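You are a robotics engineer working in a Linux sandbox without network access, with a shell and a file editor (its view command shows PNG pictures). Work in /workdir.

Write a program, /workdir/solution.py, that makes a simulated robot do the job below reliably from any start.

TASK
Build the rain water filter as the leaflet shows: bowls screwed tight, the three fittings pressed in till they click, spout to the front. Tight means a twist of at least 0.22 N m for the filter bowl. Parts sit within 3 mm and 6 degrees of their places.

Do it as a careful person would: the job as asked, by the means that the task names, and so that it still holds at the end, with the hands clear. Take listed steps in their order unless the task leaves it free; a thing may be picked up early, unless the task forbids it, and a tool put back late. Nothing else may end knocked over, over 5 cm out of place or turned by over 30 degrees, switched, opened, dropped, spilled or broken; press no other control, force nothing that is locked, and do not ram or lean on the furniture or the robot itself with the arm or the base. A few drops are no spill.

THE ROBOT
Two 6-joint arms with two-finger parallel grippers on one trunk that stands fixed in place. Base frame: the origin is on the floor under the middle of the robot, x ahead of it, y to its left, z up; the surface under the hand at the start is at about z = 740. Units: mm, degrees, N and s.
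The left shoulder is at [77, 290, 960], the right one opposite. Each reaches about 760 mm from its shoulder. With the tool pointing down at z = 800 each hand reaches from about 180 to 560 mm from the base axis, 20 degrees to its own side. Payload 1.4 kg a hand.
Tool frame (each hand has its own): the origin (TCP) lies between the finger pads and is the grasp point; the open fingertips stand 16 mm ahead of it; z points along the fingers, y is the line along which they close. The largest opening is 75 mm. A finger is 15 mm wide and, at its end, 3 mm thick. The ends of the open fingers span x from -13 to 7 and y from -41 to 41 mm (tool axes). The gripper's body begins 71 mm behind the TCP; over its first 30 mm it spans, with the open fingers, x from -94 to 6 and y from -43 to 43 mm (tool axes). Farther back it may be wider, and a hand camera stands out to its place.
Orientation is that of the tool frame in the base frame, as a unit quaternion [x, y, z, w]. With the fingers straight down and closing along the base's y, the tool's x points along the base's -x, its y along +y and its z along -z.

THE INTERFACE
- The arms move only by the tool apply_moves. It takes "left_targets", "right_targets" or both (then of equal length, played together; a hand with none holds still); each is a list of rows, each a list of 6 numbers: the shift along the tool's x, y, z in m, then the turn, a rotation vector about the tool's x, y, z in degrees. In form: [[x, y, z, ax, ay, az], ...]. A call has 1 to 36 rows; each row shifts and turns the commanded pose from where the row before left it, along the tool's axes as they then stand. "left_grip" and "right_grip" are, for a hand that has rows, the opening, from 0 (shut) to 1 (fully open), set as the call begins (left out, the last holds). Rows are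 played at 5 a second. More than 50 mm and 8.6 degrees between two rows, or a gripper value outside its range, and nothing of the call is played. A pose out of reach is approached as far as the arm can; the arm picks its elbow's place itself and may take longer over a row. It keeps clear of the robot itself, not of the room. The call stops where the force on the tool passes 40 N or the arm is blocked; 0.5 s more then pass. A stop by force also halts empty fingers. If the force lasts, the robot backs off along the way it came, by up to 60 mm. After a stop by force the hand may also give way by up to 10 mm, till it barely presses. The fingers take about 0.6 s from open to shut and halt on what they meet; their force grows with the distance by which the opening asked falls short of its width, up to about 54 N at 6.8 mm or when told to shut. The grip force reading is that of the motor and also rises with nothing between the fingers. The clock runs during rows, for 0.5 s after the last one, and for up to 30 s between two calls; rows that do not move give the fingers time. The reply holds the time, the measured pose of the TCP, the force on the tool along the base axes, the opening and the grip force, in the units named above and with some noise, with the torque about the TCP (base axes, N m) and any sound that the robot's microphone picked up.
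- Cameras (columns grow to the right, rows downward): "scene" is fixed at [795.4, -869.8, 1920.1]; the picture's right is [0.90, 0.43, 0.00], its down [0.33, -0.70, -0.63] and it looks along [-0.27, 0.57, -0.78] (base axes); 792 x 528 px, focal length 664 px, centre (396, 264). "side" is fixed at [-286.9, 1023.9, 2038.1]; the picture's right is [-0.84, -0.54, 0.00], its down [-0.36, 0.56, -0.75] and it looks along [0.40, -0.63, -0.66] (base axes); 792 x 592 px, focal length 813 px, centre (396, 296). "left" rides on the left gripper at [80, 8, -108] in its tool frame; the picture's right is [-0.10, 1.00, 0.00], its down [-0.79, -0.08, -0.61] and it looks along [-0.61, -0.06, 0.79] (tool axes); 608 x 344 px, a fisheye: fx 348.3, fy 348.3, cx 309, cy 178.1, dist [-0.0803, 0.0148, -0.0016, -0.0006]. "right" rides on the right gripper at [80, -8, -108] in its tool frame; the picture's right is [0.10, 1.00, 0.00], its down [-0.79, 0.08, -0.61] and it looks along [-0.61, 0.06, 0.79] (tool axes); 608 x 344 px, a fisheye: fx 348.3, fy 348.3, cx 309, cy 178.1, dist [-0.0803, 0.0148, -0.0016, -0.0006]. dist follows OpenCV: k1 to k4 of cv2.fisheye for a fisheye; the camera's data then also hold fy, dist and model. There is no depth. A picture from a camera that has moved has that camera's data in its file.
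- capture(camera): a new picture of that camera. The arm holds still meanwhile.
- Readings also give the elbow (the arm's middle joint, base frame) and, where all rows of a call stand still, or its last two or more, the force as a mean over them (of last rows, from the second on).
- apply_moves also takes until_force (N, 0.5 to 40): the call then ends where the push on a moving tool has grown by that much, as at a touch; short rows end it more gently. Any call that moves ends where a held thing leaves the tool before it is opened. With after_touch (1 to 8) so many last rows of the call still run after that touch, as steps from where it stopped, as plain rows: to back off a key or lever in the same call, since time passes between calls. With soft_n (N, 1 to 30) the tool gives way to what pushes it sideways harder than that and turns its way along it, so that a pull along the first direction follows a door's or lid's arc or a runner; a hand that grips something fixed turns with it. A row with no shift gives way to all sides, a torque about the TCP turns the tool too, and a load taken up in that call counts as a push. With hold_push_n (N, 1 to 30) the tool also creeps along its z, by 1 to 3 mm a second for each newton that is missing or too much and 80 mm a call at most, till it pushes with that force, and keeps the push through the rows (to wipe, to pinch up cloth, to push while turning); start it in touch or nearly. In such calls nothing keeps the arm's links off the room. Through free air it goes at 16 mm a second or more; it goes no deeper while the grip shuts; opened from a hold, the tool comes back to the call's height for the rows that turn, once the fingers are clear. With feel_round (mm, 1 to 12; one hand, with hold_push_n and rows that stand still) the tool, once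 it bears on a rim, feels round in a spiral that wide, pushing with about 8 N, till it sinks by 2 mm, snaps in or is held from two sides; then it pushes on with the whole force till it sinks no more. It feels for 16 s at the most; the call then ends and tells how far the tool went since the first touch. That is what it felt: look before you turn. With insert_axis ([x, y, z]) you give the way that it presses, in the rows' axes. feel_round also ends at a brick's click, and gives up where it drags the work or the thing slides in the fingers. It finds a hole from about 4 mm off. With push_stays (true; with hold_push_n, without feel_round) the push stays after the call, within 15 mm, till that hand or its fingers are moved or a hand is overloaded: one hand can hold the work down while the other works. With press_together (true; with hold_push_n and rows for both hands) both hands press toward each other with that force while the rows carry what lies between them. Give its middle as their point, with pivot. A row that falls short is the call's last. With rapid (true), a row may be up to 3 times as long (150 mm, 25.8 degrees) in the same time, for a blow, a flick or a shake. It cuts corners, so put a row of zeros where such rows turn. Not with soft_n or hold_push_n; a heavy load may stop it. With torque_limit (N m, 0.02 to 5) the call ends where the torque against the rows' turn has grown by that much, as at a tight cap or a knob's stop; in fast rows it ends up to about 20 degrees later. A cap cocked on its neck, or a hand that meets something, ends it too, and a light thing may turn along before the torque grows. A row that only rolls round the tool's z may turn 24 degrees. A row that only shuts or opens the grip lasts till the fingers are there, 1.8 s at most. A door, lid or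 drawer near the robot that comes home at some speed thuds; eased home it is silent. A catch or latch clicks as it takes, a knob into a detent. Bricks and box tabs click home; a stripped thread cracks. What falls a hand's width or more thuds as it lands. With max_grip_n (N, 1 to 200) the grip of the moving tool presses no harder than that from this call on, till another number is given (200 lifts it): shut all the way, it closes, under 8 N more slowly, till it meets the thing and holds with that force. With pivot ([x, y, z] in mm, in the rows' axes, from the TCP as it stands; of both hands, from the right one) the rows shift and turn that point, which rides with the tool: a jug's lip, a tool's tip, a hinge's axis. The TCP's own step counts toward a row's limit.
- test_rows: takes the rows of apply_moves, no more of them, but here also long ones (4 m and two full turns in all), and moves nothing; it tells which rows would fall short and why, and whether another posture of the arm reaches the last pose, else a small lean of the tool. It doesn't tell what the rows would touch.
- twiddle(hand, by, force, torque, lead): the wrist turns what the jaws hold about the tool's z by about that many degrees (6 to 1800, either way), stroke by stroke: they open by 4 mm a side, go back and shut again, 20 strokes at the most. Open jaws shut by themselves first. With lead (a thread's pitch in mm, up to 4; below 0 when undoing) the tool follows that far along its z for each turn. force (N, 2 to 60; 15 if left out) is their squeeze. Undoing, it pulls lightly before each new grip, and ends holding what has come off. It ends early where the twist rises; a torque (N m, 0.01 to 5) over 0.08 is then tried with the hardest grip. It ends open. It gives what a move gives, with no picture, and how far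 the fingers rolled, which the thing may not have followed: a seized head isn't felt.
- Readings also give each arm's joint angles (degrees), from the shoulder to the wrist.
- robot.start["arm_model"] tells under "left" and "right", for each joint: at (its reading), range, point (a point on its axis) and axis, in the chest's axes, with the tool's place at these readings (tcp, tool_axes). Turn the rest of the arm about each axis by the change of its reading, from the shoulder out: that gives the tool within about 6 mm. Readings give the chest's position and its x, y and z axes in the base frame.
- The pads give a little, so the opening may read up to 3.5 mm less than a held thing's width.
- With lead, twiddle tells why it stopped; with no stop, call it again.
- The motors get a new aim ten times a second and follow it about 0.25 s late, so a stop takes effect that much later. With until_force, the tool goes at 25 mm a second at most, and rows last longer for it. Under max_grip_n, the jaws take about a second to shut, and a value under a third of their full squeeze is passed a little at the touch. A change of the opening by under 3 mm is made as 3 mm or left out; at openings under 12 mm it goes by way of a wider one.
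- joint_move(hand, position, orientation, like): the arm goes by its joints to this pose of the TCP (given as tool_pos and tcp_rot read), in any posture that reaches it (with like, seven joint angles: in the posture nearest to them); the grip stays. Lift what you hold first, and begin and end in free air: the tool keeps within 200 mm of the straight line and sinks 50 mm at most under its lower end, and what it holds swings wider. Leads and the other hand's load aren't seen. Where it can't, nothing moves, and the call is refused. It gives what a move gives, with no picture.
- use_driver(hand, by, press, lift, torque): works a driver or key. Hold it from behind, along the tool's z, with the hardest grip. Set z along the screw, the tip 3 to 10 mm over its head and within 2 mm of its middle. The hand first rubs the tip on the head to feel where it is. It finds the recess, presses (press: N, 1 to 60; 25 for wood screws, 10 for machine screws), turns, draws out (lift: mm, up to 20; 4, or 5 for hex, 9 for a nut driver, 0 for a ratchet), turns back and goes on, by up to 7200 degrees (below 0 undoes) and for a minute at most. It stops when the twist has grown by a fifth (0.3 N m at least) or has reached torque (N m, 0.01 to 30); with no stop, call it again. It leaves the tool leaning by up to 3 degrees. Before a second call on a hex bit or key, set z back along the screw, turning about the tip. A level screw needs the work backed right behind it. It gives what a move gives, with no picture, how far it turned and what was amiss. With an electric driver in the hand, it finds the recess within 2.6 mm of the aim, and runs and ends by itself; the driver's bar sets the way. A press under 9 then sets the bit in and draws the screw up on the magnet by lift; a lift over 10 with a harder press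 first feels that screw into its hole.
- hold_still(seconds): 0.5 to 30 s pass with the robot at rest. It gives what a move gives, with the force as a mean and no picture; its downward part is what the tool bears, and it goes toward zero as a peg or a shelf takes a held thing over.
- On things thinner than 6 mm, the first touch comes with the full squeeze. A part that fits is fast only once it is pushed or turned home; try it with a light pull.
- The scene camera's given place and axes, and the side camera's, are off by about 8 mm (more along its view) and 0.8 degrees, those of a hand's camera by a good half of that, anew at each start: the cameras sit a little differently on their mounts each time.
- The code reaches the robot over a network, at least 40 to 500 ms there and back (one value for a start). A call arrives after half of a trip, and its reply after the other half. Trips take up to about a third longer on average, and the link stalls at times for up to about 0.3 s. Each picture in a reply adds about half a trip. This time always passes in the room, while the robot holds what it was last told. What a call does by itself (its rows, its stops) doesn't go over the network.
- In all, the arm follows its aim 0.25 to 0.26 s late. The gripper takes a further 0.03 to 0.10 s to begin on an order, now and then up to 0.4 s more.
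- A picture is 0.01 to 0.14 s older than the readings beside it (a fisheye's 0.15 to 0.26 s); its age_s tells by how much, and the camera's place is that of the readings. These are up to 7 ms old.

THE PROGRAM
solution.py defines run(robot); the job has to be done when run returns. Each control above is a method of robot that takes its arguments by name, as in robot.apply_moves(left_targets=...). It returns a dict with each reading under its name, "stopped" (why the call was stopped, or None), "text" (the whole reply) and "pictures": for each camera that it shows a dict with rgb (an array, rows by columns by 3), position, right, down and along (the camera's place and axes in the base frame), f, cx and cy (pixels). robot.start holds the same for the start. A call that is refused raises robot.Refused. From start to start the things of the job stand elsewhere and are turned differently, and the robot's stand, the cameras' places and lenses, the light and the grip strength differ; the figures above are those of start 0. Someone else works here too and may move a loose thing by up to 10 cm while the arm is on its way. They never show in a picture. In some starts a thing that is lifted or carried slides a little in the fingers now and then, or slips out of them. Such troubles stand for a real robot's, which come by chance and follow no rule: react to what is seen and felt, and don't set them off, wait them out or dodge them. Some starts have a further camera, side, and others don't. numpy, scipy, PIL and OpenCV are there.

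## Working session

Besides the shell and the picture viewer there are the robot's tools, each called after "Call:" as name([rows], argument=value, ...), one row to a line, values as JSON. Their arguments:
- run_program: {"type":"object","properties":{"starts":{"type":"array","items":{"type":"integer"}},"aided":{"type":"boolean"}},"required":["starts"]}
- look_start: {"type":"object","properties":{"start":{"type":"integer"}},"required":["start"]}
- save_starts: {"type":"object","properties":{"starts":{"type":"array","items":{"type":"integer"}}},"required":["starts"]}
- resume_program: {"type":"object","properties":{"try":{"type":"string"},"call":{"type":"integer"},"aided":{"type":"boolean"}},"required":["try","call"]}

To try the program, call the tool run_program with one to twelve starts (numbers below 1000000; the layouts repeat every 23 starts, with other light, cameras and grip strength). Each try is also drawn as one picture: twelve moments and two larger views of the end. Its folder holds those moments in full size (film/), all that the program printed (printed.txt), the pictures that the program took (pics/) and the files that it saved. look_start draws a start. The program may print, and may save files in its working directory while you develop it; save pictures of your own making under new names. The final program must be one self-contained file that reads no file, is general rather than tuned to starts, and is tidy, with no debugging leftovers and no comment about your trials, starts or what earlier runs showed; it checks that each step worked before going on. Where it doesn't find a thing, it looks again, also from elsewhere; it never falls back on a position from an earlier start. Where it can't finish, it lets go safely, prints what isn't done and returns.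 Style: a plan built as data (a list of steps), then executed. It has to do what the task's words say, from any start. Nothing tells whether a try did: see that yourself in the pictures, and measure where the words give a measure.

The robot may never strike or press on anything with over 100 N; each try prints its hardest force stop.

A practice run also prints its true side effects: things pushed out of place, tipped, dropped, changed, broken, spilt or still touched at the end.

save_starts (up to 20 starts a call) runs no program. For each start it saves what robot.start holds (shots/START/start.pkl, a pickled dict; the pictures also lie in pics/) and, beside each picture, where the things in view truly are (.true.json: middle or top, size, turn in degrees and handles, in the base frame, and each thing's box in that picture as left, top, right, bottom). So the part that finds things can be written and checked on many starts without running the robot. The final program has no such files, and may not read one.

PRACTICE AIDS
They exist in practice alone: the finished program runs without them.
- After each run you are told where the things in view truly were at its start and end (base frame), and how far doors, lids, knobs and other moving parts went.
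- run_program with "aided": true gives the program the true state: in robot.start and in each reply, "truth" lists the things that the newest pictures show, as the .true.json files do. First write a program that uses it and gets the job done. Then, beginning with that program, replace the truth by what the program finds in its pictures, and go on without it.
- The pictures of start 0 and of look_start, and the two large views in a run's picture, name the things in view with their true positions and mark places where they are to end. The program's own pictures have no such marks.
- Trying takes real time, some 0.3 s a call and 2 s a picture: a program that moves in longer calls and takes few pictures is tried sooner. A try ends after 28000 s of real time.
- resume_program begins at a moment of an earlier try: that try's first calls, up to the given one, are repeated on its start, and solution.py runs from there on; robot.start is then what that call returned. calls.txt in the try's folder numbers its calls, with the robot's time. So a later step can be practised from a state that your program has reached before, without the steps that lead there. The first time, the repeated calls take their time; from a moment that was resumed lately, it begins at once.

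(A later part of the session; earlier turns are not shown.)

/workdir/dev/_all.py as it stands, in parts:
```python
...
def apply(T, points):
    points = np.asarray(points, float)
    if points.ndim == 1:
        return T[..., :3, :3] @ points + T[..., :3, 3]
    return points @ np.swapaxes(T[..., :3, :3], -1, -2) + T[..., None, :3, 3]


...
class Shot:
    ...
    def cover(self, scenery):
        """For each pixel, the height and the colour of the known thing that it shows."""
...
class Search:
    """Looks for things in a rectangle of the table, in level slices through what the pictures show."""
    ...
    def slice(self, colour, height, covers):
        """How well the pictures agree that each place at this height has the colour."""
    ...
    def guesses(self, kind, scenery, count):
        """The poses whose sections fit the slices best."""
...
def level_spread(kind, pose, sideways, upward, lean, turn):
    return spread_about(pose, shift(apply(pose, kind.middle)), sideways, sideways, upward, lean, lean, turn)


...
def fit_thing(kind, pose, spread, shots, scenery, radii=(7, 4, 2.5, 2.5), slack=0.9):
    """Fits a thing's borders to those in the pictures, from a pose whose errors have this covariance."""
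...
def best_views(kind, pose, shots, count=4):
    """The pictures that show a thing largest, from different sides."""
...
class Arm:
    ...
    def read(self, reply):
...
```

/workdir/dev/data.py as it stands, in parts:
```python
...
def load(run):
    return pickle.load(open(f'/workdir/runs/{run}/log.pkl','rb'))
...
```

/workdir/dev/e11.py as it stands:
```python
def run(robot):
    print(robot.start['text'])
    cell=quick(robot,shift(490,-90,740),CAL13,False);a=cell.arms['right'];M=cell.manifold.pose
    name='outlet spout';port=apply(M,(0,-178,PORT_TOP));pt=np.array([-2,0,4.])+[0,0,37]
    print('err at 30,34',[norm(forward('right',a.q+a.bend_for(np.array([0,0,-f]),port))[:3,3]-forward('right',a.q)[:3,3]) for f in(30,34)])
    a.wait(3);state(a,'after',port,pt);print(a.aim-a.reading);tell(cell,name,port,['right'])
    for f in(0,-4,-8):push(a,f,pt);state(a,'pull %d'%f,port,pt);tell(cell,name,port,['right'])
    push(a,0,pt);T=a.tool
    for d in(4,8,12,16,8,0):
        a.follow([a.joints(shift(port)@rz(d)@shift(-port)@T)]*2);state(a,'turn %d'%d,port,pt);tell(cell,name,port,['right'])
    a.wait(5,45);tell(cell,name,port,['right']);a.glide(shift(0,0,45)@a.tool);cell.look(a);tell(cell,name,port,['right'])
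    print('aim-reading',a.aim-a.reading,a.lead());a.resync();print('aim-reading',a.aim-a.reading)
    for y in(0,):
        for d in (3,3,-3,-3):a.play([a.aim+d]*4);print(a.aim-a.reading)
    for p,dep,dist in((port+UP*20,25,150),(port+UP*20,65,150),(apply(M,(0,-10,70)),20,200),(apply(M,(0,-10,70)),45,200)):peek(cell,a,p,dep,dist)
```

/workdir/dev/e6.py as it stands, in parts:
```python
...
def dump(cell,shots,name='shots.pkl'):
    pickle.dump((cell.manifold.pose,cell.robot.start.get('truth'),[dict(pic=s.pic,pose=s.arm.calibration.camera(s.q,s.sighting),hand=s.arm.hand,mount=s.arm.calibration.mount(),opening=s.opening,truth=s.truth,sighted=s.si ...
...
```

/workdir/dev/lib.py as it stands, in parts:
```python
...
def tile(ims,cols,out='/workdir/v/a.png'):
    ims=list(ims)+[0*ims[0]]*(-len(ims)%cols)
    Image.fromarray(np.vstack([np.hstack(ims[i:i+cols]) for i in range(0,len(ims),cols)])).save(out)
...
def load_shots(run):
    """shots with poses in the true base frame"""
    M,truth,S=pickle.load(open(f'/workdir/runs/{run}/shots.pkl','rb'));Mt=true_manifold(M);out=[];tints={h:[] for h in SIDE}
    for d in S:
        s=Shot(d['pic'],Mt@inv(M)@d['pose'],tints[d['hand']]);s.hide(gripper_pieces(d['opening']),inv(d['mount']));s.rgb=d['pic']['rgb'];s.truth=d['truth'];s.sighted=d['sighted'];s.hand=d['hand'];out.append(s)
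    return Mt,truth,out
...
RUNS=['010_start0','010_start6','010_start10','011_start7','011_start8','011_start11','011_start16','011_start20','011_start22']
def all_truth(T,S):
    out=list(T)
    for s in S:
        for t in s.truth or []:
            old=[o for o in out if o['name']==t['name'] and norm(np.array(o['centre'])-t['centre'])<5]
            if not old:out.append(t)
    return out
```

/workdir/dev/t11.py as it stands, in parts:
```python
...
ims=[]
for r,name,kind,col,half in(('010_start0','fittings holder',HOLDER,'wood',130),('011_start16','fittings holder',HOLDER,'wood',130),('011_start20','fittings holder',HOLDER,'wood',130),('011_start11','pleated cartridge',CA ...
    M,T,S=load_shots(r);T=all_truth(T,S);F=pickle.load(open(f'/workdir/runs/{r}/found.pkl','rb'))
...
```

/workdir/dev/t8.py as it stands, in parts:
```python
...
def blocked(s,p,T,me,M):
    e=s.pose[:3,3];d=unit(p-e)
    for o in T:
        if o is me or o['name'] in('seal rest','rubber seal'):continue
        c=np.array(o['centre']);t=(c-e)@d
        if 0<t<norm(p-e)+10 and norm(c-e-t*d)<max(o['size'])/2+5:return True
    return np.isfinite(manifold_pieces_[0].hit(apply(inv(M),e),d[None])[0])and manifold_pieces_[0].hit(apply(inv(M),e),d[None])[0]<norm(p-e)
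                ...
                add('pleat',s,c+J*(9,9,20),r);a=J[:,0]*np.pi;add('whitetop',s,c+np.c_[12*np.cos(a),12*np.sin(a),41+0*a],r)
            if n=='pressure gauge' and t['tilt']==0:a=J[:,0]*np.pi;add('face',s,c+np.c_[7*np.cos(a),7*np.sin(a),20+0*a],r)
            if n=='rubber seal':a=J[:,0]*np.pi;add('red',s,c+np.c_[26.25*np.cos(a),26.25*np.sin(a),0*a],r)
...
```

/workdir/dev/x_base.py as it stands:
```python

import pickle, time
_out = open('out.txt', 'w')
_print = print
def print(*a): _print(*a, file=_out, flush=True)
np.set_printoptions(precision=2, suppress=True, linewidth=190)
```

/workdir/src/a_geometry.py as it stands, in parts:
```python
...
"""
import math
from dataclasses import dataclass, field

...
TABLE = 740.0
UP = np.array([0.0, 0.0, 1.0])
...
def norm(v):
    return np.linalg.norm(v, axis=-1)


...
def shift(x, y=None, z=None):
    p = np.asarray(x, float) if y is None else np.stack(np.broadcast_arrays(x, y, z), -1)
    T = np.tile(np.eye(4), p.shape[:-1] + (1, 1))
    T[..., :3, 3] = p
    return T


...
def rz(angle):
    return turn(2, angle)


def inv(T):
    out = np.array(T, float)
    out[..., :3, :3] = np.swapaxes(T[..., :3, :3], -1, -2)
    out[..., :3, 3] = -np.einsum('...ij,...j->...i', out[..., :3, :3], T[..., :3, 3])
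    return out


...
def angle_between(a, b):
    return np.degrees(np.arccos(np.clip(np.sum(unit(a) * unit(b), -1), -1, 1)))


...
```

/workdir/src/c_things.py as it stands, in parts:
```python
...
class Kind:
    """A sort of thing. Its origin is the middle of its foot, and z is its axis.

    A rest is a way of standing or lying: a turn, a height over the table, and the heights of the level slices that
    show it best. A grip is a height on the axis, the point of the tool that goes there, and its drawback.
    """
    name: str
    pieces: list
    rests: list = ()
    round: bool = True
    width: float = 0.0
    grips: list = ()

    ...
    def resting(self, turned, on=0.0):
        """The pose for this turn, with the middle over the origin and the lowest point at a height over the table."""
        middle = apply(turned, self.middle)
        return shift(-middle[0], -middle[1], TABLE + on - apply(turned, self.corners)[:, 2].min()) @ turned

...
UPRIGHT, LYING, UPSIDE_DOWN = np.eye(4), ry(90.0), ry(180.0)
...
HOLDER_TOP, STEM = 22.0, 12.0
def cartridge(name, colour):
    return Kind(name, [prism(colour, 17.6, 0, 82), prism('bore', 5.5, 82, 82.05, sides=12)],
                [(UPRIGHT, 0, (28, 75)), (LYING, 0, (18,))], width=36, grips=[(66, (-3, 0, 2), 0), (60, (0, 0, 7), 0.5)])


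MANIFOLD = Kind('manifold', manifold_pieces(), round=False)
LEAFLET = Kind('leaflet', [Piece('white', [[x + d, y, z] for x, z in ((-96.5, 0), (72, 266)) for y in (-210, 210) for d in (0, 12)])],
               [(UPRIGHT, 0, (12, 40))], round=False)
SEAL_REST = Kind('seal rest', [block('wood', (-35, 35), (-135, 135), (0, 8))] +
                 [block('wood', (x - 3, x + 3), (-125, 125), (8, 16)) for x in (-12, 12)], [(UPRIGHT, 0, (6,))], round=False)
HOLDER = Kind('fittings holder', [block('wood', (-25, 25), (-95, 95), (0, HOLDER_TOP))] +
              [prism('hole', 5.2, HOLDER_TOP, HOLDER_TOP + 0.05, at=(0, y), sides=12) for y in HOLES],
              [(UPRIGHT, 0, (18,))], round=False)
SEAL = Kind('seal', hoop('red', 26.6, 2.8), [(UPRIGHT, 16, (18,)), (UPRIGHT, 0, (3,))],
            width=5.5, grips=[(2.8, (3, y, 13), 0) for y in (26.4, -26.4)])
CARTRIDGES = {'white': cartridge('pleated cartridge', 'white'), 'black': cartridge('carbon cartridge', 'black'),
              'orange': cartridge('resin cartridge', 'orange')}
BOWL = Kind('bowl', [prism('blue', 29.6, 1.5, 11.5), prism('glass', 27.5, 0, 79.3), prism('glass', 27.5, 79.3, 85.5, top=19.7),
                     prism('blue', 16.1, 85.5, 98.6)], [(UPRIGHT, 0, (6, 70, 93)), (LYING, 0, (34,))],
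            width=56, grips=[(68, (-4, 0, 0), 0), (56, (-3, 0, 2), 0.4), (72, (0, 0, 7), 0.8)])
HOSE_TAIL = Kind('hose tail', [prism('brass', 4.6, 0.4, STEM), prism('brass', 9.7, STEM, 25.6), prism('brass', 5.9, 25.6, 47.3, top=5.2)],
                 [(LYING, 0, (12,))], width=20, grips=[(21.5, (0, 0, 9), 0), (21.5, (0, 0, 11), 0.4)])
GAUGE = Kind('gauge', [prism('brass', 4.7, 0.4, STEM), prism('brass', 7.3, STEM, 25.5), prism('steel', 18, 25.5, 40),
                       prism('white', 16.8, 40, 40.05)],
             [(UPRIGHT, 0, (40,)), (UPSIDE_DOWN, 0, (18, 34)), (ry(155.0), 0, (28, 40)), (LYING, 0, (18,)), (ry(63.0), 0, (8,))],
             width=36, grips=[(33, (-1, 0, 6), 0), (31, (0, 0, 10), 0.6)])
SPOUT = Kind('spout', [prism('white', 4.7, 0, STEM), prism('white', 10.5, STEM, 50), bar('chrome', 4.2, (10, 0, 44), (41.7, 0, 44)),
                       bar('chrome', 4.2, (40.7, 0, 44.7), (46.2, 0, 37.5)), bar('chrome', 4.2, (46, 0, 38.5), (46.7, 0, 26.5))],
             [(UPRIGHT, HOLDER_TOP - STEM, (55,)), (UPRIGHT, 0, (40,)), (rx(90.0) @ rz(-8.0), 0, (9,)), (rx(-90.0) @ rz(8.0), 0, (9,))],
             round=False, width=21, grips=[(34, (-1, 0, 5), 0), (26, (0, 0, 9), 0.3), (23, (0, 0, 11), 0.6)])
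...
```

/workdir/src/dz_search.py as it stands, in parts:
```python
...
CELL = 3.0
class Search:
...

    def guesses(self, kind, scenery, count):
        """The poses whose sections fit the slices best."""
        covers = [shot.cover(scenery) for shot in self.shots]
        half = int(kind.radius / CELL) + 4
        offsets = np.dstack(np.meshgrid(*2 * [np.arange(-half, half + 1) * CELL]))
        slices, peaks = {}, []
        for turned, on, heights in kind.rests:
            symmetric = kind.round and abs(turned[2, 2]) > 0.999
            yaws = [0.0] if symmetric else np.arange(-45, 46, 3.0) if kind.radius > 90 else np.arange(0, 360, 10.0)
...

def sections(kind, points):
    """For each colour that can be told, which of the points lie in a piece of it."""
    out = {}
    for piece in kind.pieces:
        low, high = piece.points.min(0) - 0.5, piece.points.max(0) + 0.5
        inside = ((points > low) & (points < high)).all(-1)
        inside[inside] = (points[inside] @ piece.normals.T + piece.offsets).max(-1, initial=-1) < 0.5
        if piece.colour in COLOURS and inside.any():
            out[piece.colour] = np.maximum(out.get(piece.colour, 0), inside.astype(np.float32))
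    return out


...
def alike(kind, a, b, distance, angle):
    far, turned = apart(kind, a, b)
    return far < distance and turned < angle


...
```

```bash
cd /workdir; export OMP_NUM_THREADS=1 OPENBLAS_NUM_THREADS=1; sed -i 's/(72, 266)/(54, 267)/' src/c_things.py; cat > dev/t12.py <<'EOF'
exec(open('/workdir/dev/lib.py').read())
KINDS={k.name:k for k in[LEAFLET,BOWL,*CARTRIDGES.values(),SEAL_REST,HOLDER,SEAL,HOSE_TAIL,GAUGE,SPOUT]}
ims=[]
for r,kind,p,sl in(('010_start10',BOWL,[478,-488,768],[('blue',34),('glass',34),('blue',55)]),('011_start11',CARTRIDGES['white'],[676,-75,781],[('white',28),('white',75),('white',18)])):
    M,T,S=load_shots(r);p=np.array(p,float);F=pickle.load(open(f'/workdir/runs/{r}/found.pkl','rb'))
    scen=[(MANIFOLD.pieces,M)]+[(KINDS[n].pieces,P) for n,P in F if n=='leaflet']
    se=Search(S,p[:2]-100,p[:2]+100)
    for sc,P in se.guesses(kind,scen,8):
        f=fit_thing(kind,P,level_spread(kind,P,5,2,1,10),best_views(kind,P,S),scen);print('%.2f'%sc,apply(P,kind.middle)-p,P[:3,2],'%.2f'%f.share,f.expected,apply(f.pose,kind.middle)-p)
    for c,h in sl:ims.append(cv2.resize(np.dstack([(se.slice(c,740+h,[s.cover(scen) for s in S])*255).astype('u1')]*3),(268,268),interpolation=0))
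tile(ims,3)
EOF
python3 dev/t12.py
```

```text
0.37 [ 5.   -1.    1.77] [-1.  0.  0.] 0.30 496 [3.74 0.8  1.28]
0.34 [ 8.   -1.    1.77] [1. 0. 0.] 0.62 515 [-0.13  0.67  1.42]
0.29 [2.   5.   1.77] [-0.87  0.5   0.  ] 0.09 493 [4.37 7.7  3.68]
0.29 [ 5.   -7.    1.77] [-0.87 -0.5   0.  ] 0.08 453 [10.16 -4.69  1.71]
0.25 [5.   8.   1.77] [-0.5   0.87  0.  ] 0.07 485 [ 7.17 10.09  2.8 ]
0.25 [11.   -4.    1.77] [ 0.64 -0.77  0.  ] 0.05 498 [ 9.39 -3.08  1.6 ]
0.23 [ 8.   -7.    1.77] [0.87 0.5  0.  ] 0.13 464 [ 6.58 -7.34 -0.53]
0.22 [  5.   -16.     1.77] [-0.5  -0.87  0.  ] 0.07 477 [  1.83 -21.38   1.37]
0.39 [ 11.   -1.  -23.3] [0.98 0.17 0.  ] 0.27 122 [ 10.63  -1.33 -22.92]
0.39 [ 11.   -1.  -23.3] [-0.98 -0.17  0.  ] 0.24 145 [ 14.55  -1.3  -22.2 ]
0.35 [ 14.    8.  -23.3] [0.77 0.64 0.  ] 0.20 132 [ 13.57   8.61 -23.94]
0.35 [ 14.    8.  -23.3] [-0.77 -0.64  0.  ] 0.17 156 [ 14.55   9.09 -22.65]
0.35 [ -1.    2.  -23.3] [-0.94  0.34  0.  ] 0.20 124 [ -1.53   1.87 -23.64]
0.35 [ -1.    2.  -23.3] [ 0.94 -0.34  0.  ] 0.16 124 [ -1.91   2.36 -23.17]
0.29 [  2.   -1.  -23.3] [-0.64  0.77  0.  ] 0.22 146 [  1.37  -1.02 -21.79]
0.29 [  2.   -1.  -23.3] [ 0.64 -0.77  0.  ] 0.23 142 [  2.76  -2.45 -21.64]
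```

View /workdir/v/a.png

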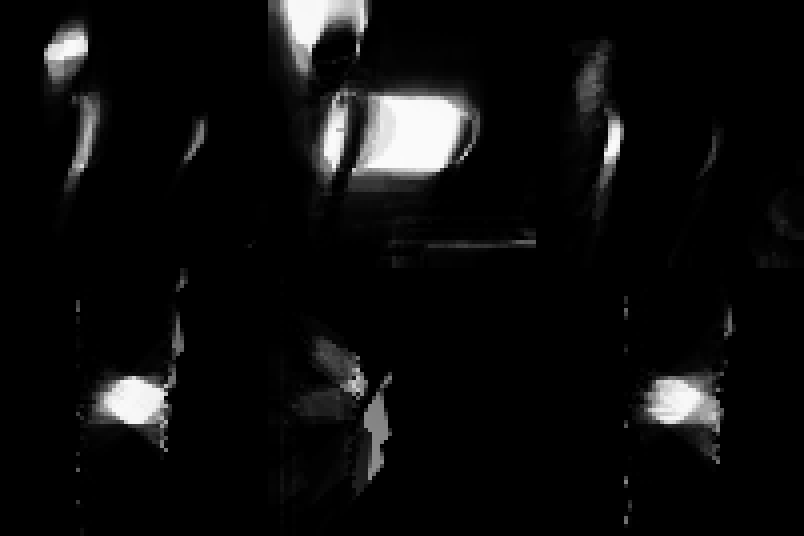

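```bash
cd /workdir; export OMP_NUM_THREADS=1 OPENBLAS_NUM_THREADS=1; python3 - <<'EOF'
p='/workdir/src/c_things.py';s=open(p).read()
s=s.replace("[(UPRIGHT, 0, (28, 75)), (LYING, 0, (18,))]","[(UPRIGHT, 0, (75,)), (UPRIGHT, 0, (28,)), (LYING, 0, (18,))]")
s=s.replace("(LYING, 0, (34,))]","(LYING, 0, (34, 55))]")
open(p,'w').write(s)
p='/workdir/src/dz_search.py';s=open(p).read()
a=s.index("    def guesses(");b=s.index("def sections(")
s=s[:a]+'''    def peaks(self, kind, pose, heights, slices):
        """The places, with how well they fit, where the slices look like the sections of a thing turned like this."""
        half = int(kind.radius / CELL) + 4
        offsets = np.dstack(np.meshgrid(*2 * [np.arange(-half, half + 1) * CELL]))
        fit, shares = 0, 0
        for height in heights:
            points = apply(inv(pose), np.dstack([offsets, np.full(offsets.shape[:2], height)]))
            for colour, section in sections(kind, points).items():
                around = cv2.dilate(section, np.ones((5, 5))) - section
                shape = section / section.sum() - around / around.sum()
                share = 0.5 if colour == 'chrome' else 1
                fit = fit + share * cv2.filter2D(slices(colour, height), -1, shape, borderType=cv2.BORDER_CONSTANT)
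                shares += share
        fit = fit / shares
        rows, columns = np.nonzero((fit == cv2.dilate(fit, np.ones((9, 9)))) & (fit > max(0.08, fit.max() / 3)))
        return [(fit[r, c], shift(self.xs[c], self.ys[r], 0) @ pose) for r, c in zip(rows, columns)]

    def guesses(self, kind, rests, scenery, count):
        """For each rest, the poses that fit the slices best."""
        covers = [shot.cover(scenery) for shot in self.shots]
        slices = functools.cache(lambda colour, height: self.slice(colour, height, covers))
        chosen = []
        for turned, on, heights in rests:
            symmetric = kind.round and abs(turned[2, 2]) > 0.999
            yaws = [0.0] if symmetric else np.arange(-45, 46, 3.0) if kind.radius > 90 else np.arange(0, 360, 10.0)
            peaks = [peak for yaw in yaws
                     for peak in self.peaks(kind, rz(yaw) @ kind.resting(turned, on), np.add(heights, TABLE + on), slices)]
            enough = len(chosen) + count
            for fit, pose in sorted(peaks, key=lambda peak: -peak[0])[:200]:
                if len(chosen) < enough and not any(alike(kind, pose, other, 12, 22) for _, other in chosen):
                    chosen.append((fit, pose))
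        best = max([fit for fit, _ in chosen], default=0)
        return [(fit, pose) for fit, pose in chosen if fit > 0.45 * best]

    def find(self, kind, scenery, count=1, rests=None):
        """The best fits for so many things of a kind; fewer where the pictures show no more."""
        fits = []
        for fit, pose in self.guesses(kind, rests or kind.rests, scenery, 2 * count + 2):
            views = best_views(kind, pose, self.shots)
            if views:
                spread = level_spread(kind, pose, 5, 2, 4 if kind.radius < 45 else 1.5, 10)
                fits.append((fit, fit_thing(kind, pose, spread, views, scenery, (10, 7, 4, 2.5, 2.5)[kind.radius < 45:])))
        found = []
        for _, fit in sorted(fits, key=lambda pair: -pair[0] - pair[1].share):
            if fit.share > 0.33 and len(found) < count and not any(alike(kind, fit.pose, f.pose, 40, 360) for f in found):
                found.append(fit)
        return found


'''+s[b:]
open(p,'w').write(s)
p='/workdir/src/a_geometry.py';s=open(p).read()
s=s.replace("import math\n","import functools\nimport math\n");open(p,'w').write(s)
p='/workdir/src/c_things.py';s=open(p).read()
s=s.replace("(UPRIGHT, 16, (18,)), (UPRIGHT, 0, (3,))","(UPRIGHT, 16, (3,)), (UPRIGHT, 0, (3,))").replace("HOLDER_TOP - STEM, (55,))","HOLDER_TOP - STEM, (45,))")
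s=s.replace("a height over the table, and the heights of the level slices that\n    show it best.","a height over the table, and the heights over that of the level\n    slices that show it best.")
open(p,'w').write(s)
EOF
cat > dev/t10.py <<'EOF'
exec(open('/workdir/dev/lib.py').read())
import time
NAMES={'seal':'rubber seal','bowl':'filter bowl','gauge':'pressure gauge','spout':'outlet spout'}
for r in [RUNS[int(a)] for a in sys.argv[1:]]:
    M,T,S=load_shots(r);T=all_truth(T,S);scen=[(MANIFOLD.pieces,M)];found=[];t0=time.time();txt=''
    se=Search(S,(M[0,3]-330,M[1,3]-640),(M[0,3]+390,M[1,3]+640))
    for kind,n in [(LEAFLET,1),(BOWL,3),*[(k,1) for k in CARTRIDGES.values()],(SEAL_REST,1),(HOLDER,1),(SEAL,3),(HOSE_TAIL,1),(GAUGE,1),(SPOUT,1)]:
        F=se.find(kind,scen,n);txt+=' '+kind.name[:5]+'!'*(n-len(F))
        for f in F:
            c=apply(f.pose,kind.middle);tr=min([t for t in T if t['name']==NAMES.get(kind.name,kind.name)],key=lambda t:norm(c-t['centre']))
            txt+=' %d/%.0f'%(100*f.share,norm(c-tr['centre']));dt=angle_between(f.pose[:3,2],UP)-tr['tilt']
            if abs(dt)>3:txt+='t%d'%dt
        scen+=[(kind.pieces,f.pose) for f in F];found+=[(kind.name,f.pose) for f in F]
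    print(r[4:],'%ds'%(time.time()-t0),txt)
    pickle.dump(found,open(f'/workdir/runs/{r}/found.pkl','wb'))
EOF
(python3 dev/t10.py 0 1 2 3 > /tmp/a.txt & python3 dev/t10.py 4 5 6 7 8 > /tmp/b.txt; wait); cat /tmp/a.txt /tmp/b.txt
```

```text
Traceback (most recent call last):
  File "/workdir/dev/t10.py", line 8, in <module>
    F=se.find(kind,scen,n);txt+=' '+kind.name[:5]+'!'*(n-len(F))
  File "/workdir/dev/_all.py", line 861, in find
    fits.append((fit, fit_thing(kind, pose, spread, views, scenery, (10, 7, 4, 2.5, 2.5)[kind.radius < 45:])))
                                                                    ~~~~~~~~~~~~~~~~~~~~^^^^^^^^^^^^^^^^^^^
TypeError: slice indices must be integers or None or have an __index__ method
Traceback (most recent call last):
  File "/workdir/dev/t10.py", line 8, in <module>
    F=se.find(kind,scen,n);txt+=' '+kind.name[:5]+'!'*(n-len(F))
  File "/workdir/dev/_all.py", line 861, in find
    fits.append((fit, fit_thing(kind, pose, spread, views, scenery, (10, 7, 4, 2.5, 2.5)[kind.radius < 45:])))
                                                                    ~~~~~~~~~~~~~~~~~~~~^^^^^^^^^^^^^^^^^^^
TypeError: slice indices must be integers or None or have an __index__ method
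```

```bash
cd /workdir; ls; ls src dev; wc -l src/*.py; cat mk.sh; cat src/a_geometry.py src/b_shapes.py
```

```text
dev
mk.sh
pics
runs
shots
solution.py
src
start0
v
dev:
V.npy
_all.py
carve.py
carve2.py
data.py
dims.py
e1.py
e10.py
e11.py
e2.py
e3.py
e4.py
e5.py
e6.py
e7.py
e8.py
e9.py
e_arm.py
e_phys.py
err1.py
err2.py
err3.py
exp_base.py
fing.py
fit1.py
fit2.py
fit3.py
fit_005_start13.pkl
fit_005_start14.pkl
fit_005_start2.pkl
fit_006_start14.pkl
kin.py
lib.py
mont.py
p1.py
p2.py
poses_005_start13.pkl
poses_005_start14.pkl
poses_005_start2.pkl
poses_006_start14.pkl
t1.py
t10.py
t11.py
t12.py
t2.py
t3.py
t4.py
t5.py
t6.py
t7.py
t8.py
t9.py
truth.py
views.pkl
vis.py
x_base.py
zoom.py

src:
a_geometry.py
b_shapes.py
c_things.py
d_vision.py
dz_search.py
e_arm.py
f_cell.py
  175 src/a_geometry.py
  157 src/b_shapes.py
  109 src/c_things.py
  343 src/d_vision.py
  155 src/dz_search.py
  136 src/e_arm.py
  223 src/f_cell.py
 1298 total
#!/bin/bash
cd /workdir; cat src/*.py dev/x_base.py "$@" > solution.py; python3 -m py_compile solution.py && rm -rf __pycache__
"""Builds the rain water filter: seals, cartridges, bowls, then the three fittings.

Lengths are in mm and angles in degrees. A pose is a 4 x 4 matrix; most helpers also take stacks of them.
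"""
import functools
import math
from dataclasses import dataclass, field

import cv2
import numpy as np
from scipy.spatial import ConvexHull
from scipy.spatial.transform import Rotation

TABLE = 740.0
UP = np.array([0.0, 0.0, 1.0])


class Trouble(Exception):
    """A step did not work out; it may be tried again."""


# ---------------------------------------------------------------- geometry

def norm(v):
    return np.linalg.norm(v, axis=-1)


def unit(v):
    return np.asarray(v, float) / (norm(v)[..., None] + 1e-12)


def wrap(angle):
    return (angle + 180) % 360 - 180


def shift(x, y=None, z=None):
    p = np.asarray(x, float) if y is None else np.stack(np.broadcast_arrays(x, y, z), -1)
    T = np.tile(np.eye(4), p.shape[:-1] + (1, 1))
    T[..., :3, 3] = p
    return T


def turn(axis, angle):
    a = np.radians(angle)
    i, j = (axis + 1) % 3, (axis + 2) % 3
    T = np.tile(np.eye(4), a.shape + (1, 1))
    T[..., i, i] = T[..., j, j] = np.cos(a)
    T[..., j, i] = np.sin(a)
    T[..., i, j] = -np.sin(a)
    return T


def rx(angle):
    return turn(0, angle)


def ry(angle):
    return turn(1, angle)


def rz(angle):
    return turn(2, angle)


def inv(T):
    out = np.array(T, float)
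    out[..., :3, :3] = np.swapaxes(T[..., :3, :3], -1, -2)
    out[..., :3, 3] = -np.einsum('...ij,...j->...i', out[..., :3, :3], T[..., :3, 3])
    return out


def apply(T, points):
    points = np.asarray(points, float)
    if points.ndim == 1:
        return T[..., :3, :3] @ points + T[..., :3, 3]
    return points @ np.swapaxes(T[..., :3, :3], -1, -2) + T[..., None, :3, 3]


def twist(x):
    """The pose for a shift and a rotation vector."""
    T = np.eye(4)
    T[:3, :3] = cv2.Rodrigues(np.radians(np.asarray(x[3:6], float)))[0]
    T[:3, 3] = x[:3]
    return T


def untwist(T):
    return np.r_[T[:3, 3], Rotation.from_matrix(T[:3, :3]).as_rotvec(degrees=True)]


def blend(A, B, share):
    return A @ twist(untwist(inv(A) @ B) * share)


def angle_between(a, b):
    return np.degrees(np.arccos(np.clip(np.sum(unit(a) * unit(b), -1), -1, 1)))


def heading(v):
    return np.degrees(np.arctan2(v[..., 1], v[..., 0]))


def frame(origin, z, x=(1.0, 0.0, 0.0)):
    """The pose at origin with this z axis and its x axis as near to x as can be."""
    z = unit(z)
    y = np.cross(z, x)
    y = unit(y if norm(y) > 1e-6 else np.cross(z, (0.0, 0.6, 0.8)))
    T = shift(origin)
    T[:3, :3] = np.c_[np.cross(y, z), y, z]
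    return T


def grid(*axes):
    return [a.ravel() for a in np.meshgrid(*axes, indexing='ij')]


# ---------------------------------------------------------------- kinematics

SIDE = {'left': 1.0, 'right': -1.0}
Q_LOW = np.array([-148.0, -88, 2, -88, 2, -118])
Q_HIGH = np.array([173.0, 118, 175, 88, 178, 118])
DOWN = ry(180.0)
WRIST = np.array([-44.0, 0.0, -166.3])


def links(hand, q):
    """The frames of the six joints and of the tool."""
    s = SIDE[hand]
    q = np.moveaxis(np.asarray(q, float), -1, 0)
    out = [shift(60, 300 * s, 960) @ rz(-s * q[0])]
    for move in (shift(20, 0, 0) @ ry(q[1]), shift(0, 0, 264) @ ry(q[2] - 90), shift(245, 0, 60) @ ry(q[3] - 90),
                 shift(0, 0, -74) @ rx(s * (q[4] - 90)), rz(s * q[5]), shift(WRIST) @ DOWN):
        out.append(out[-1] @ move)
    return out


def forward(hand, q):
    return links(hand, q)[-1]


def jacobian(hand, q):
    """The tool's shift (mm) and turn (rad) in the base axes for a radian of each joint."""
    s, L = SIDE[hand], np.array(links(hand, q))
    axes = L[np.arange(6), :3, [2, 1, 1, 1, 0, 2]] * np.array([-s, 1, 1, 1, s, s])[:, None]
    return np.vstack([np.cross(axes, L[6, :3, 3] - L[:6, :3, 3]).T, axes.T])


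def inverse(hand, T):
    """The joint angles for tool poses; not a number where they are out of reach."""
    s = SIDE[hand]
    w = apply(T, WRIST) - (60, 300 * s, 960)
    swing = heading(w)
    M = rz(-swing) @ T @ DOWN
    pitch = np.arctan2(M[..., 0, 2], M[..., 2, 2])
    r = norm(w[..., :2]) - 20 + 74 * np.sin(pitch)
    z = w[..., 2] + 74 * np.cos(pitch)
    upper, fore = 264.0, math.hypot(245, 60)
    c = (r * r + z * z - upper ** 2 - fore ** 2) / (2 * upper * fore)
    bend = np.arccos(np.where(np.abs(c) <= 1, c, np.nan))
    shoulder = np.degrees(np.arctan2(r, z) - np.arctan2(fore * np.sin(bend), upper + fore * np.cos(bend)))
    elbow = np.degrees(bend + math.atan2(60, 245))
    return np.stack([-s * swing, shoulder, elbow, wrap(np.degrees(pitch) + 180 - shoulder - elbow),
                     90 - s * np.degrees(np.arcsin(np.clip(M[..., 1, 2], -1, 1))),
                     s * np.degrees(np.arctan2(M[..., 1, 0], M[..., 1, 1]))], -1)


def leeway(q):
    """How far a posture is from a joint's end or the stretched elbow."""
    room = np.minimum(np.minimum(q - Q_LOW, Q_HIGH - q).min(-1), (q[..., 2] - 25) / 2)
    return np.nan_to_num(room, nan=-99.0)


def tool_pose(point, azimuth, tilt):
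    """Fingers closing level, pointing down and by tilt towards the azimuth."""
    return shift(point) @ rz(azimuth) @ ry(-np.asarray(tilt, float)) @ DOWN


# ---------------------------------------------------------------- shapes

class Piece:
    """A convex piece of a thing, with its colour."""

    def __init__(self, colour, points):
        self.colour = colour
        self.points = np.asarray(points, float)
        hull = ConvexHull(self.points)
        _, first, face = np.unique(np.round(hull.equations, 3) + 0.0, axis=0, return_index=True, return_inverse=True)
        face = face.ravel()
        self.normals, self.offsets = hull.equations[first, :3], hull.equations[first, 3]
        self.edges = np.array([(*np.delete(corners, k), face[i], face[j])
                               for i, corners in enumerate(hull.simplices)
                               for k, j in enumerate(hull.neighbors[i]) if face[i] < face[j]])
        self.middle = self.points.mean(0)
        self.radius = norm(self.points - self.middle).max()

    def hit(self, eye, rays):
        """The distance along each ray to the piece; infinite where the ray misses it."""
        out = np.full(len(rays), np.inf)
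        to = self.middle - eye
        near = np.nonzero(to @ to - (rays @ to) ** 2 < self.radius ** 2)[0]
        if len(near):
            slope = rays[near] @ self.normals.T
            t = -(self.normals @ eye + self.offsets) / np.where(np.abs(slope) < 1e-9, 1e-9, slope)
            enter = np.where(slope < 0, t, 0).max(1)
            leave = np.where(slope >= 0, t, np.inf).min(1)
            out[near] = np.where(enter < leave, enter, np.inf)
        return out

    def rim(self, eye):
        """The edges that make up the silhouette: their first ends and their spans."""
        facing = self.normals @ eye + self.offsets > 0
        e = self.edges[facing[self.edges[:, 2]] != facing[self.edges[:, 3]]]
        return self.points[e[:, 0]], self.points[e[:, 1]] - self.points[e[:, 0]]

    def outline(self, eye, spacing):
        """Evenly spaced points of the silhouette, with the way out at each."""
        start, span = self.rim(eye)
        length = norm(span)
        ends = np.cumsum(length)
        s = np.arange(spacing / 2, length.sum(), spacing)
        k = np.searchsorted(ends, s)
        points = start[k] + span[k] * (1 - (ends[k] - s) / length[k])[:, None]
        out = unit(np.cross(span[k], points - eye))
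        return points, out * np.sign(np.sum(out * (points - self.middle), 1))[:, None]

    def polygon(self, eye):
        """The silhouette's points in their order."""
        start, span = self.rim(eye)
        shares = np.linspace(0, 1, 2 + int(self.radius / norm(self.middle - eye) * 10))
        points = (start + span * shares[:, None, None]).reshape(-1, 3)
        return points[np.argsort(heading(apply(inv(frame(eye, self.middle - eye)), points)))]


def prism(colour, radius, low, high, top=None, at=(0, 0), sides=24):
    a = np.radians(np.arange(sides) * 360 / sides)
    ring = np.c_[np.cos(a), np.sin(a)] * (1 if sides < 12 else 1 + (math.pi / sides) ** 2 / 3)
    return Piece(colour, [[*(p * r + at), z] for r, z in ((radius, low), (top or radius, high)) for p in ring])


def block(colour, xs, ys, zs):
    return Piece(colour, np.transpose(grid(xs, ys, zs)))


def bar(colour, radius, a, b):
    return Piece(colour, apply(frame(a, np.subtract(b, a), (0, 1, 0)), prism(colour, radius, 0, math.dist(a, b), sides=12).points))


def hoop(colour, radius, cord, count=18):
    section = apply(shift(radius * (1 + (math.pi / count) ** 2 / 3), 0, cord) @ ry(np.arange(0.0, 360, 45)), (1.03 * cord, 0, 0))
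    return [Piece(colour, np.vstack(apply(rz(360 / count * np.array([k, k + 1])), section))) for k in range(count)]


def first_hit(scene, rays):
    """For rays from a camera and (pieces, pose in the camera) pairs: number, colour and distance of the nearest piece."""
    colours, reach = ['table'], [np.full(len(rays), 1e8)]
    for pieces, T in scene:
        eye, local = inv(T)[:3, 3], rays @ T[:3, :3]
        colours += [p.colour for p in pieces]
        reach += [p.hit(eye, local) for p in pieces]
    nearest = np.argmin(reach, 0)
    return nearest - 1, np.array(colours)[nearest], np.min(reach, 0)


class Lens:
    def __init__(self, picture):
        self.size = np.array(picture['rgb'].shape[1::-1])
        self.focal = np.array([picture['f'], picture.get('fy', picture['f'])])
        self.centre = np.array([picture['cx'], picture['cy']]) - 0.5
        self.angles = np.linspace(0, 1.4, 1500)
        if picture.get('model') == 'fisheye':
            self.radii = self.angles * np.polyval([*picture['dist'][::-1], 1], self.angles ** 2)
        else:
            self.radii = np.tan(self.angles)

    def project(self, points):
        r = np.maximum(norm(points[..., :2]), 1e-9)
        angle = np.arctan2(r, points[..., 2])
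        d = np.interp(angle, self.angles, self.radii) + np.maximum(angle - self.angles[-1], 0)
        return points[..., :2] * (d / r)[..., None] * self.focal + self.centre

    def rays(self, pixels):
        m = (np.asarray(pixels, float) - self.centre) / self.focal
        d = np.maximum(norm(m), 1e-9)
        angle = np.interp(d, self.radii, self.angles)
        return np.concatenate([m * (np.sin(angle) / d)[..., None], np.cos(angle)[..., None]], -1)

    def inside(self, pixels, border=0):
        return ((pixels >= border) & (pixels <= self.size - 1 - border)).all(-1)

    def borders(self, pieces, T, others=(), spacing=4.0):
        """The colour borders that a thing at T shows: points, normals in the picture, colours inside and outside."""
        eye = inv(T)[:3, 3]
        parts = [p.outline(eye, spacing * norm(p.middle - eye) / self.focal[0]) for p in pieces]
        owner = np.repeat(np.arange(len(parts)), [len(p[0]) for p in parts])
        points, out = (np.vstack(a) for a in zip(*parts))
        seen, out = apply(T, points), out @ T[:3, :3].T
        pixels = self.project(seen)
        along = self.project(seen + 0.1 * np.cross(out, unit(seen))) - pixels
        normals = unit(along[:, ::-1] * (1, -1))
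        normals *= np.sign(np.sum(normals * (self.project(seen + 0.1 * out) - pixels), 1))[:, None]
        keep = self.inside(pixels, 4)
        points, owner, pixels, normals = points[keep], owner[keep], pixels[keep], normals[keep]
        probes = np.vstack([pixels + d * normals for d in (-0.4, -2, 0.4, 2)])
        number, colour, _ = (a.reshape(4, -1) for a in first_hit([(pieces, T), *others], self.rays(probes)))
        keep = (number[0] == owner) & (colour[0] == colour[1]) & (colour[2] == colour[3]) & (colour[0] != colour[2])
        return points[keep], normals[keep], colour[0][keep], colour[2][keep]


def sample(image, pixels):
    u, v = np.moveaxis(pixels.astype(np.float32), -1, 0)
    return cv2.remap(image, u.copy(), v.copy(), cv2.INTER_LINEAR, borderMode=cv2.BORDER_REPLICATE)


def pick(image, pixels):
    u, v = np.moveaxis(np.clip(np.round(pixels), 0, np.array(image.shape[1::-1]) - 1).astype(int), -1, 0)
    return image[v, u]


def ramp(x, low, high):
    return np.clip((x - low) / (high - low), 0, 1).astype(np.float32)


def stated_pose(picture):
    u, _, v = np.linalg.svd(np.transpose([picture['right'], picture['down'], picture['along']]))
    T = shift(picture['position'])
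    T[:3, :3] = u @ v
    return T


def nominal_mount(hand):
    s = SIDE[hand]
    return frame((80, 8 * s, -108), (-0.606, -0.0625 * s, 0.793), (-0.1028 * s, 1, 0))
```

```bash
cd /workdir; cat src/c_things.py
```

```text
# ---------------------------------------------------------------- the things

DECK = 32.8
PORT_TOP = 45.9
NECK_TOP = DECK + 14
NECKS = (85.0, -10.0, -105.0)
PORTS = {'hose tail': 197.0, 'gauge': 150.0, 'spout': -178.0}
LABEL_OFFSET, LABEL_HEIGHT = 27.5, 18.1


def manifold_pieces():
    body = Piece('blue', [[x * (42 - a), y * (215 - b), z] for x in (1, -1) for y in (1, -1) for a, b, z in
                          ((0, 3, 2), (3, 0, 2), (0, 3, DECK - 3), (3, 0, DECK - 3), (3, 3, DECK))])
    pieces = [body, block('plate', (-52, 52), (-218, 218), (0, 2))]
    for y in PORTS.values():
        pieces += [prism('grey', 10.9, DECK - 1, PORT_TOP, at=(0, y)),
                   prism('hole', 4.9, PORT_TOP, PORT_TOP + 0.05, at=(0, y), sides=16)]
    for y, colour in zip(NECKS, ('white', 'black', 'orange')):
        pieces += [prism('blue', 23, DECK - 1, NECK_TOP, at=(0, y)),
                   block(colour, (-42.05, -42), y + LABEL_OFFSET + np.array([-6.45, 6.45]), (9.7, 26.6))]
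    return pieces


@dataclass(eq=False)
class Kind:
    """A sort of thing. Its origin is the middle of its foot, and z is its axis.

    A rest is a way of standing or lying: a turn, a height over the table, and the heights over that of the level
    slices that show it best. A grip is a height on the axis, the point of the tool that goes there, and its drawback.
    """
    name: str
    pieces: list
    rests: list = ()
    round: bool = True
    width: float = 0.0
    grips: list = ()

    def __post_init__(self):
        points = np.vstack([np.linspace(p.points[a], p.points[b], int(math.dist(p.points[a], p.points[b]) / 8) + 2)
                            for p in self.pieces for a, b in p.edges[:, :2]])
        self.skin = points[np.unique(np.round(points / 7), axis=0, return_index=True)[1]]
        self.corners = np.vstack([p.points for p in self.pieces])
        self.middle = (points.min(0) + points.max(0)) / 2
        self.radius = norm(points - self.middle).max()

    def resting(self, turned, on=0.0):
        """The pose for this turn, with the middle over the origin and the lowest point at a height over the table."""
        middle = apply(turned, self.middle)
        return shift(-middle[0], -middle[1], TABLE + on - apply(turned, self.corners)[:, 2].min()) @ turned

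    def plain(self, pose):
        """The same pose, for a round thing without its meaningless turn about its axis."""
        return frame(pose[:3, 3], pose[:3, 2], (1, 0, 0) if abs(pose[2, 2]) > 0.98 else UP) if self.round else pose


UPRIGHT, LYING, UPSIDE_DOWN = np.eye(4), ry(90.0), ry(180.0)
HOLES = (-63.3, 0.0, 63.3)
HOLDER_TOP, STEM = 22.0, 12.0


def cartridge(name, colour):
    return Kind(name, [prism(colour, 17.6, 0, 82), prism('bore', 5.5, 82, 82.05, sides=12)],
                [(UPRIGHT, 0, (75,)), (UPRIGHT, 0, (28,)), (LYING, 0, (18,))], width=36, grips=[(66, (-3, 0, 2), 0), (60, (0, 0, 7), 0.5)])


MANIFOLD = Kind('manifold', manifold_pieces(), round=False)
LEAFLET = Kind('leaflet', [Piece('white', [[x + d, y, z] for x, z in ((-96.5, 0), (54, 267)) for y in (-210, 210) for d in (0, 12)])],
               [(UPRIGHT, 0, (12, 40))], round=False)
SEAL_REST = Kind('seal rest', [block('wood', (-35, 35), (-135, 135), (0, 8))] +
                 [block('wood', (x - 3, x + 3), (-125, 125), (8, 16)) for x in (-12, 12)], [(UPRIGHT, 0, (6,))], round=False)
HOLDER = Kind('fittings holder', [block('wood', (-25, 25), (-95, 95), (0, HOLDER_TOP))] +
              [prism('hole', 5.2, HOLDER_TOP, HOLDER_TOP + 0.05, at=(0, y), sides=12) for y in HOLES],
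              [(UPRIGHT, 0, (18,))], round=False)
SEAL = Kind('seal', hoop('red', 26.6, 2.8), [(UPRIGHT, 16, (3,)), (UPRIGHT, 0, (3,))],
            width=5.5, grips=[(2.8, (3, y, 13), 0) for y in (26.4, -26.4)])
CARTRIDGES = {'white': cartridge('pleated cartridge', 'white'), 'black': cartridge('carbon cartridge', 'black'),
              'orange': cartridge('resin cartridge', 'orange')}
BOWL = Kind('bowl', [prism('blue', 29.6, 1.5, 11.5), prism('glass', 27.5, 0, 79.3), prism('glass', 27.5, 79.3, 85.5, top=19.7),
                     prism('blue', 16.1, 85.5, 98.6)], [(UPRIGHT, 0, (6, 70, 93)), (LYING, 0, (34, 55))],
            width=56, grips=[(68, (-4, 0, 0), 0), (56, (-3, 0, 2), 0.4), (72, (0, 0, 7), 0.8)])
HOSE_TAIL = Kind('hose tail', [prism('brass', 4.6, 0.4, STEM), prism('brass', 9.7, STEM, 25.6), prism('brass', 5.9, 25.6, 47.3, top=5.2)],
                 [(LYING, 0, (12,))], width=20, grips=[(21.5, (0, 0, 9), 0), (21.5, (0, 0, 11), 0.4)])
GAUGE = Kind('gauge', [prism('brass', 4.7, 0.4, STEM), prism('brass', 7.3, STEM, 25.5), prism('steel', 18, 25.5, 40),
                       prism('white', 16.8, 40, 40.05)],
             [(UPRIGHT, 0, (40,)), (UPSIDE_DOWN, 0, (18, 34)), (ry(155.0), 0, (28, 40)), (LYING, 0, (18,)), (ry(63.0), 0, (8,))],
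             width=36, grips=[(33, (-1, 0, 6), 0), (31, (0, 0, 10), 0.6)])
SPOUT = Kind('spout', [prism('white', 4.7, 0, STEM), prism('white', 10.5, STEM, 50), bar('chrome', 4.2, (10, 0, 44), (41.7, 0, 44)),
                       bar('chrome', 4.2, (40.7, 0, 44.7), (46.2, 0, 37.5)), bar('chrome', 4.2, (46, 0, 38.5), (46.7, 0, 26.5))],
             [(UPRIGHT, HOLDER_TOP - STEM, (45,)), (UPRIGHT, 0, (40,)), (rx(90.0) @ rz(-8.0), 0, (9,)), (rx(-90.0) @ rz(8.0), 0, (9,))],
             round=False, width=21, grips=[(34, (-1, 0, 5), 0), (26, (0, 0, 9), 0.3), (23, (0, 0, 11), 0.6)])


# Each row is a section of a finger: z, its two ends in x, then how far it stands out inside and outside at these ends.
FINGER = np.array([[16, 6.7, -5.4, 0.06, 0.03, 2.85, 2.5], [-9.6, 6.4, -26.1, 0.08, 0.37, 7.4, 4],
                   [-48, 8, -63.4, 2.2, 3.6, 21.35, 10], [-60, 9.7, -92, 4, 2.1, 23.35, 20]])


def finger_sections(opening):
    """The corners of both fingers, by finger, section and corner."""
    return np.array([[[[x, side * (opening / 2 + y), z] for x, y in ((near, a), (far, b), (far, d), (near, c))]
                      for z, near, far, a, b, c, d in FINGER] for side in (1, -1)])


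def gripper_pieces(opening):
    fingers = [Piece('dark', f[k:k + 2].reshape(-1, 3)) for f in finger_sections(opening) for k in range(3)]
    half = max(opening / 2 + 27, 52)
    return fingers + [block('dark', (-93, 11), (-half, half), (-75, -57))]
```

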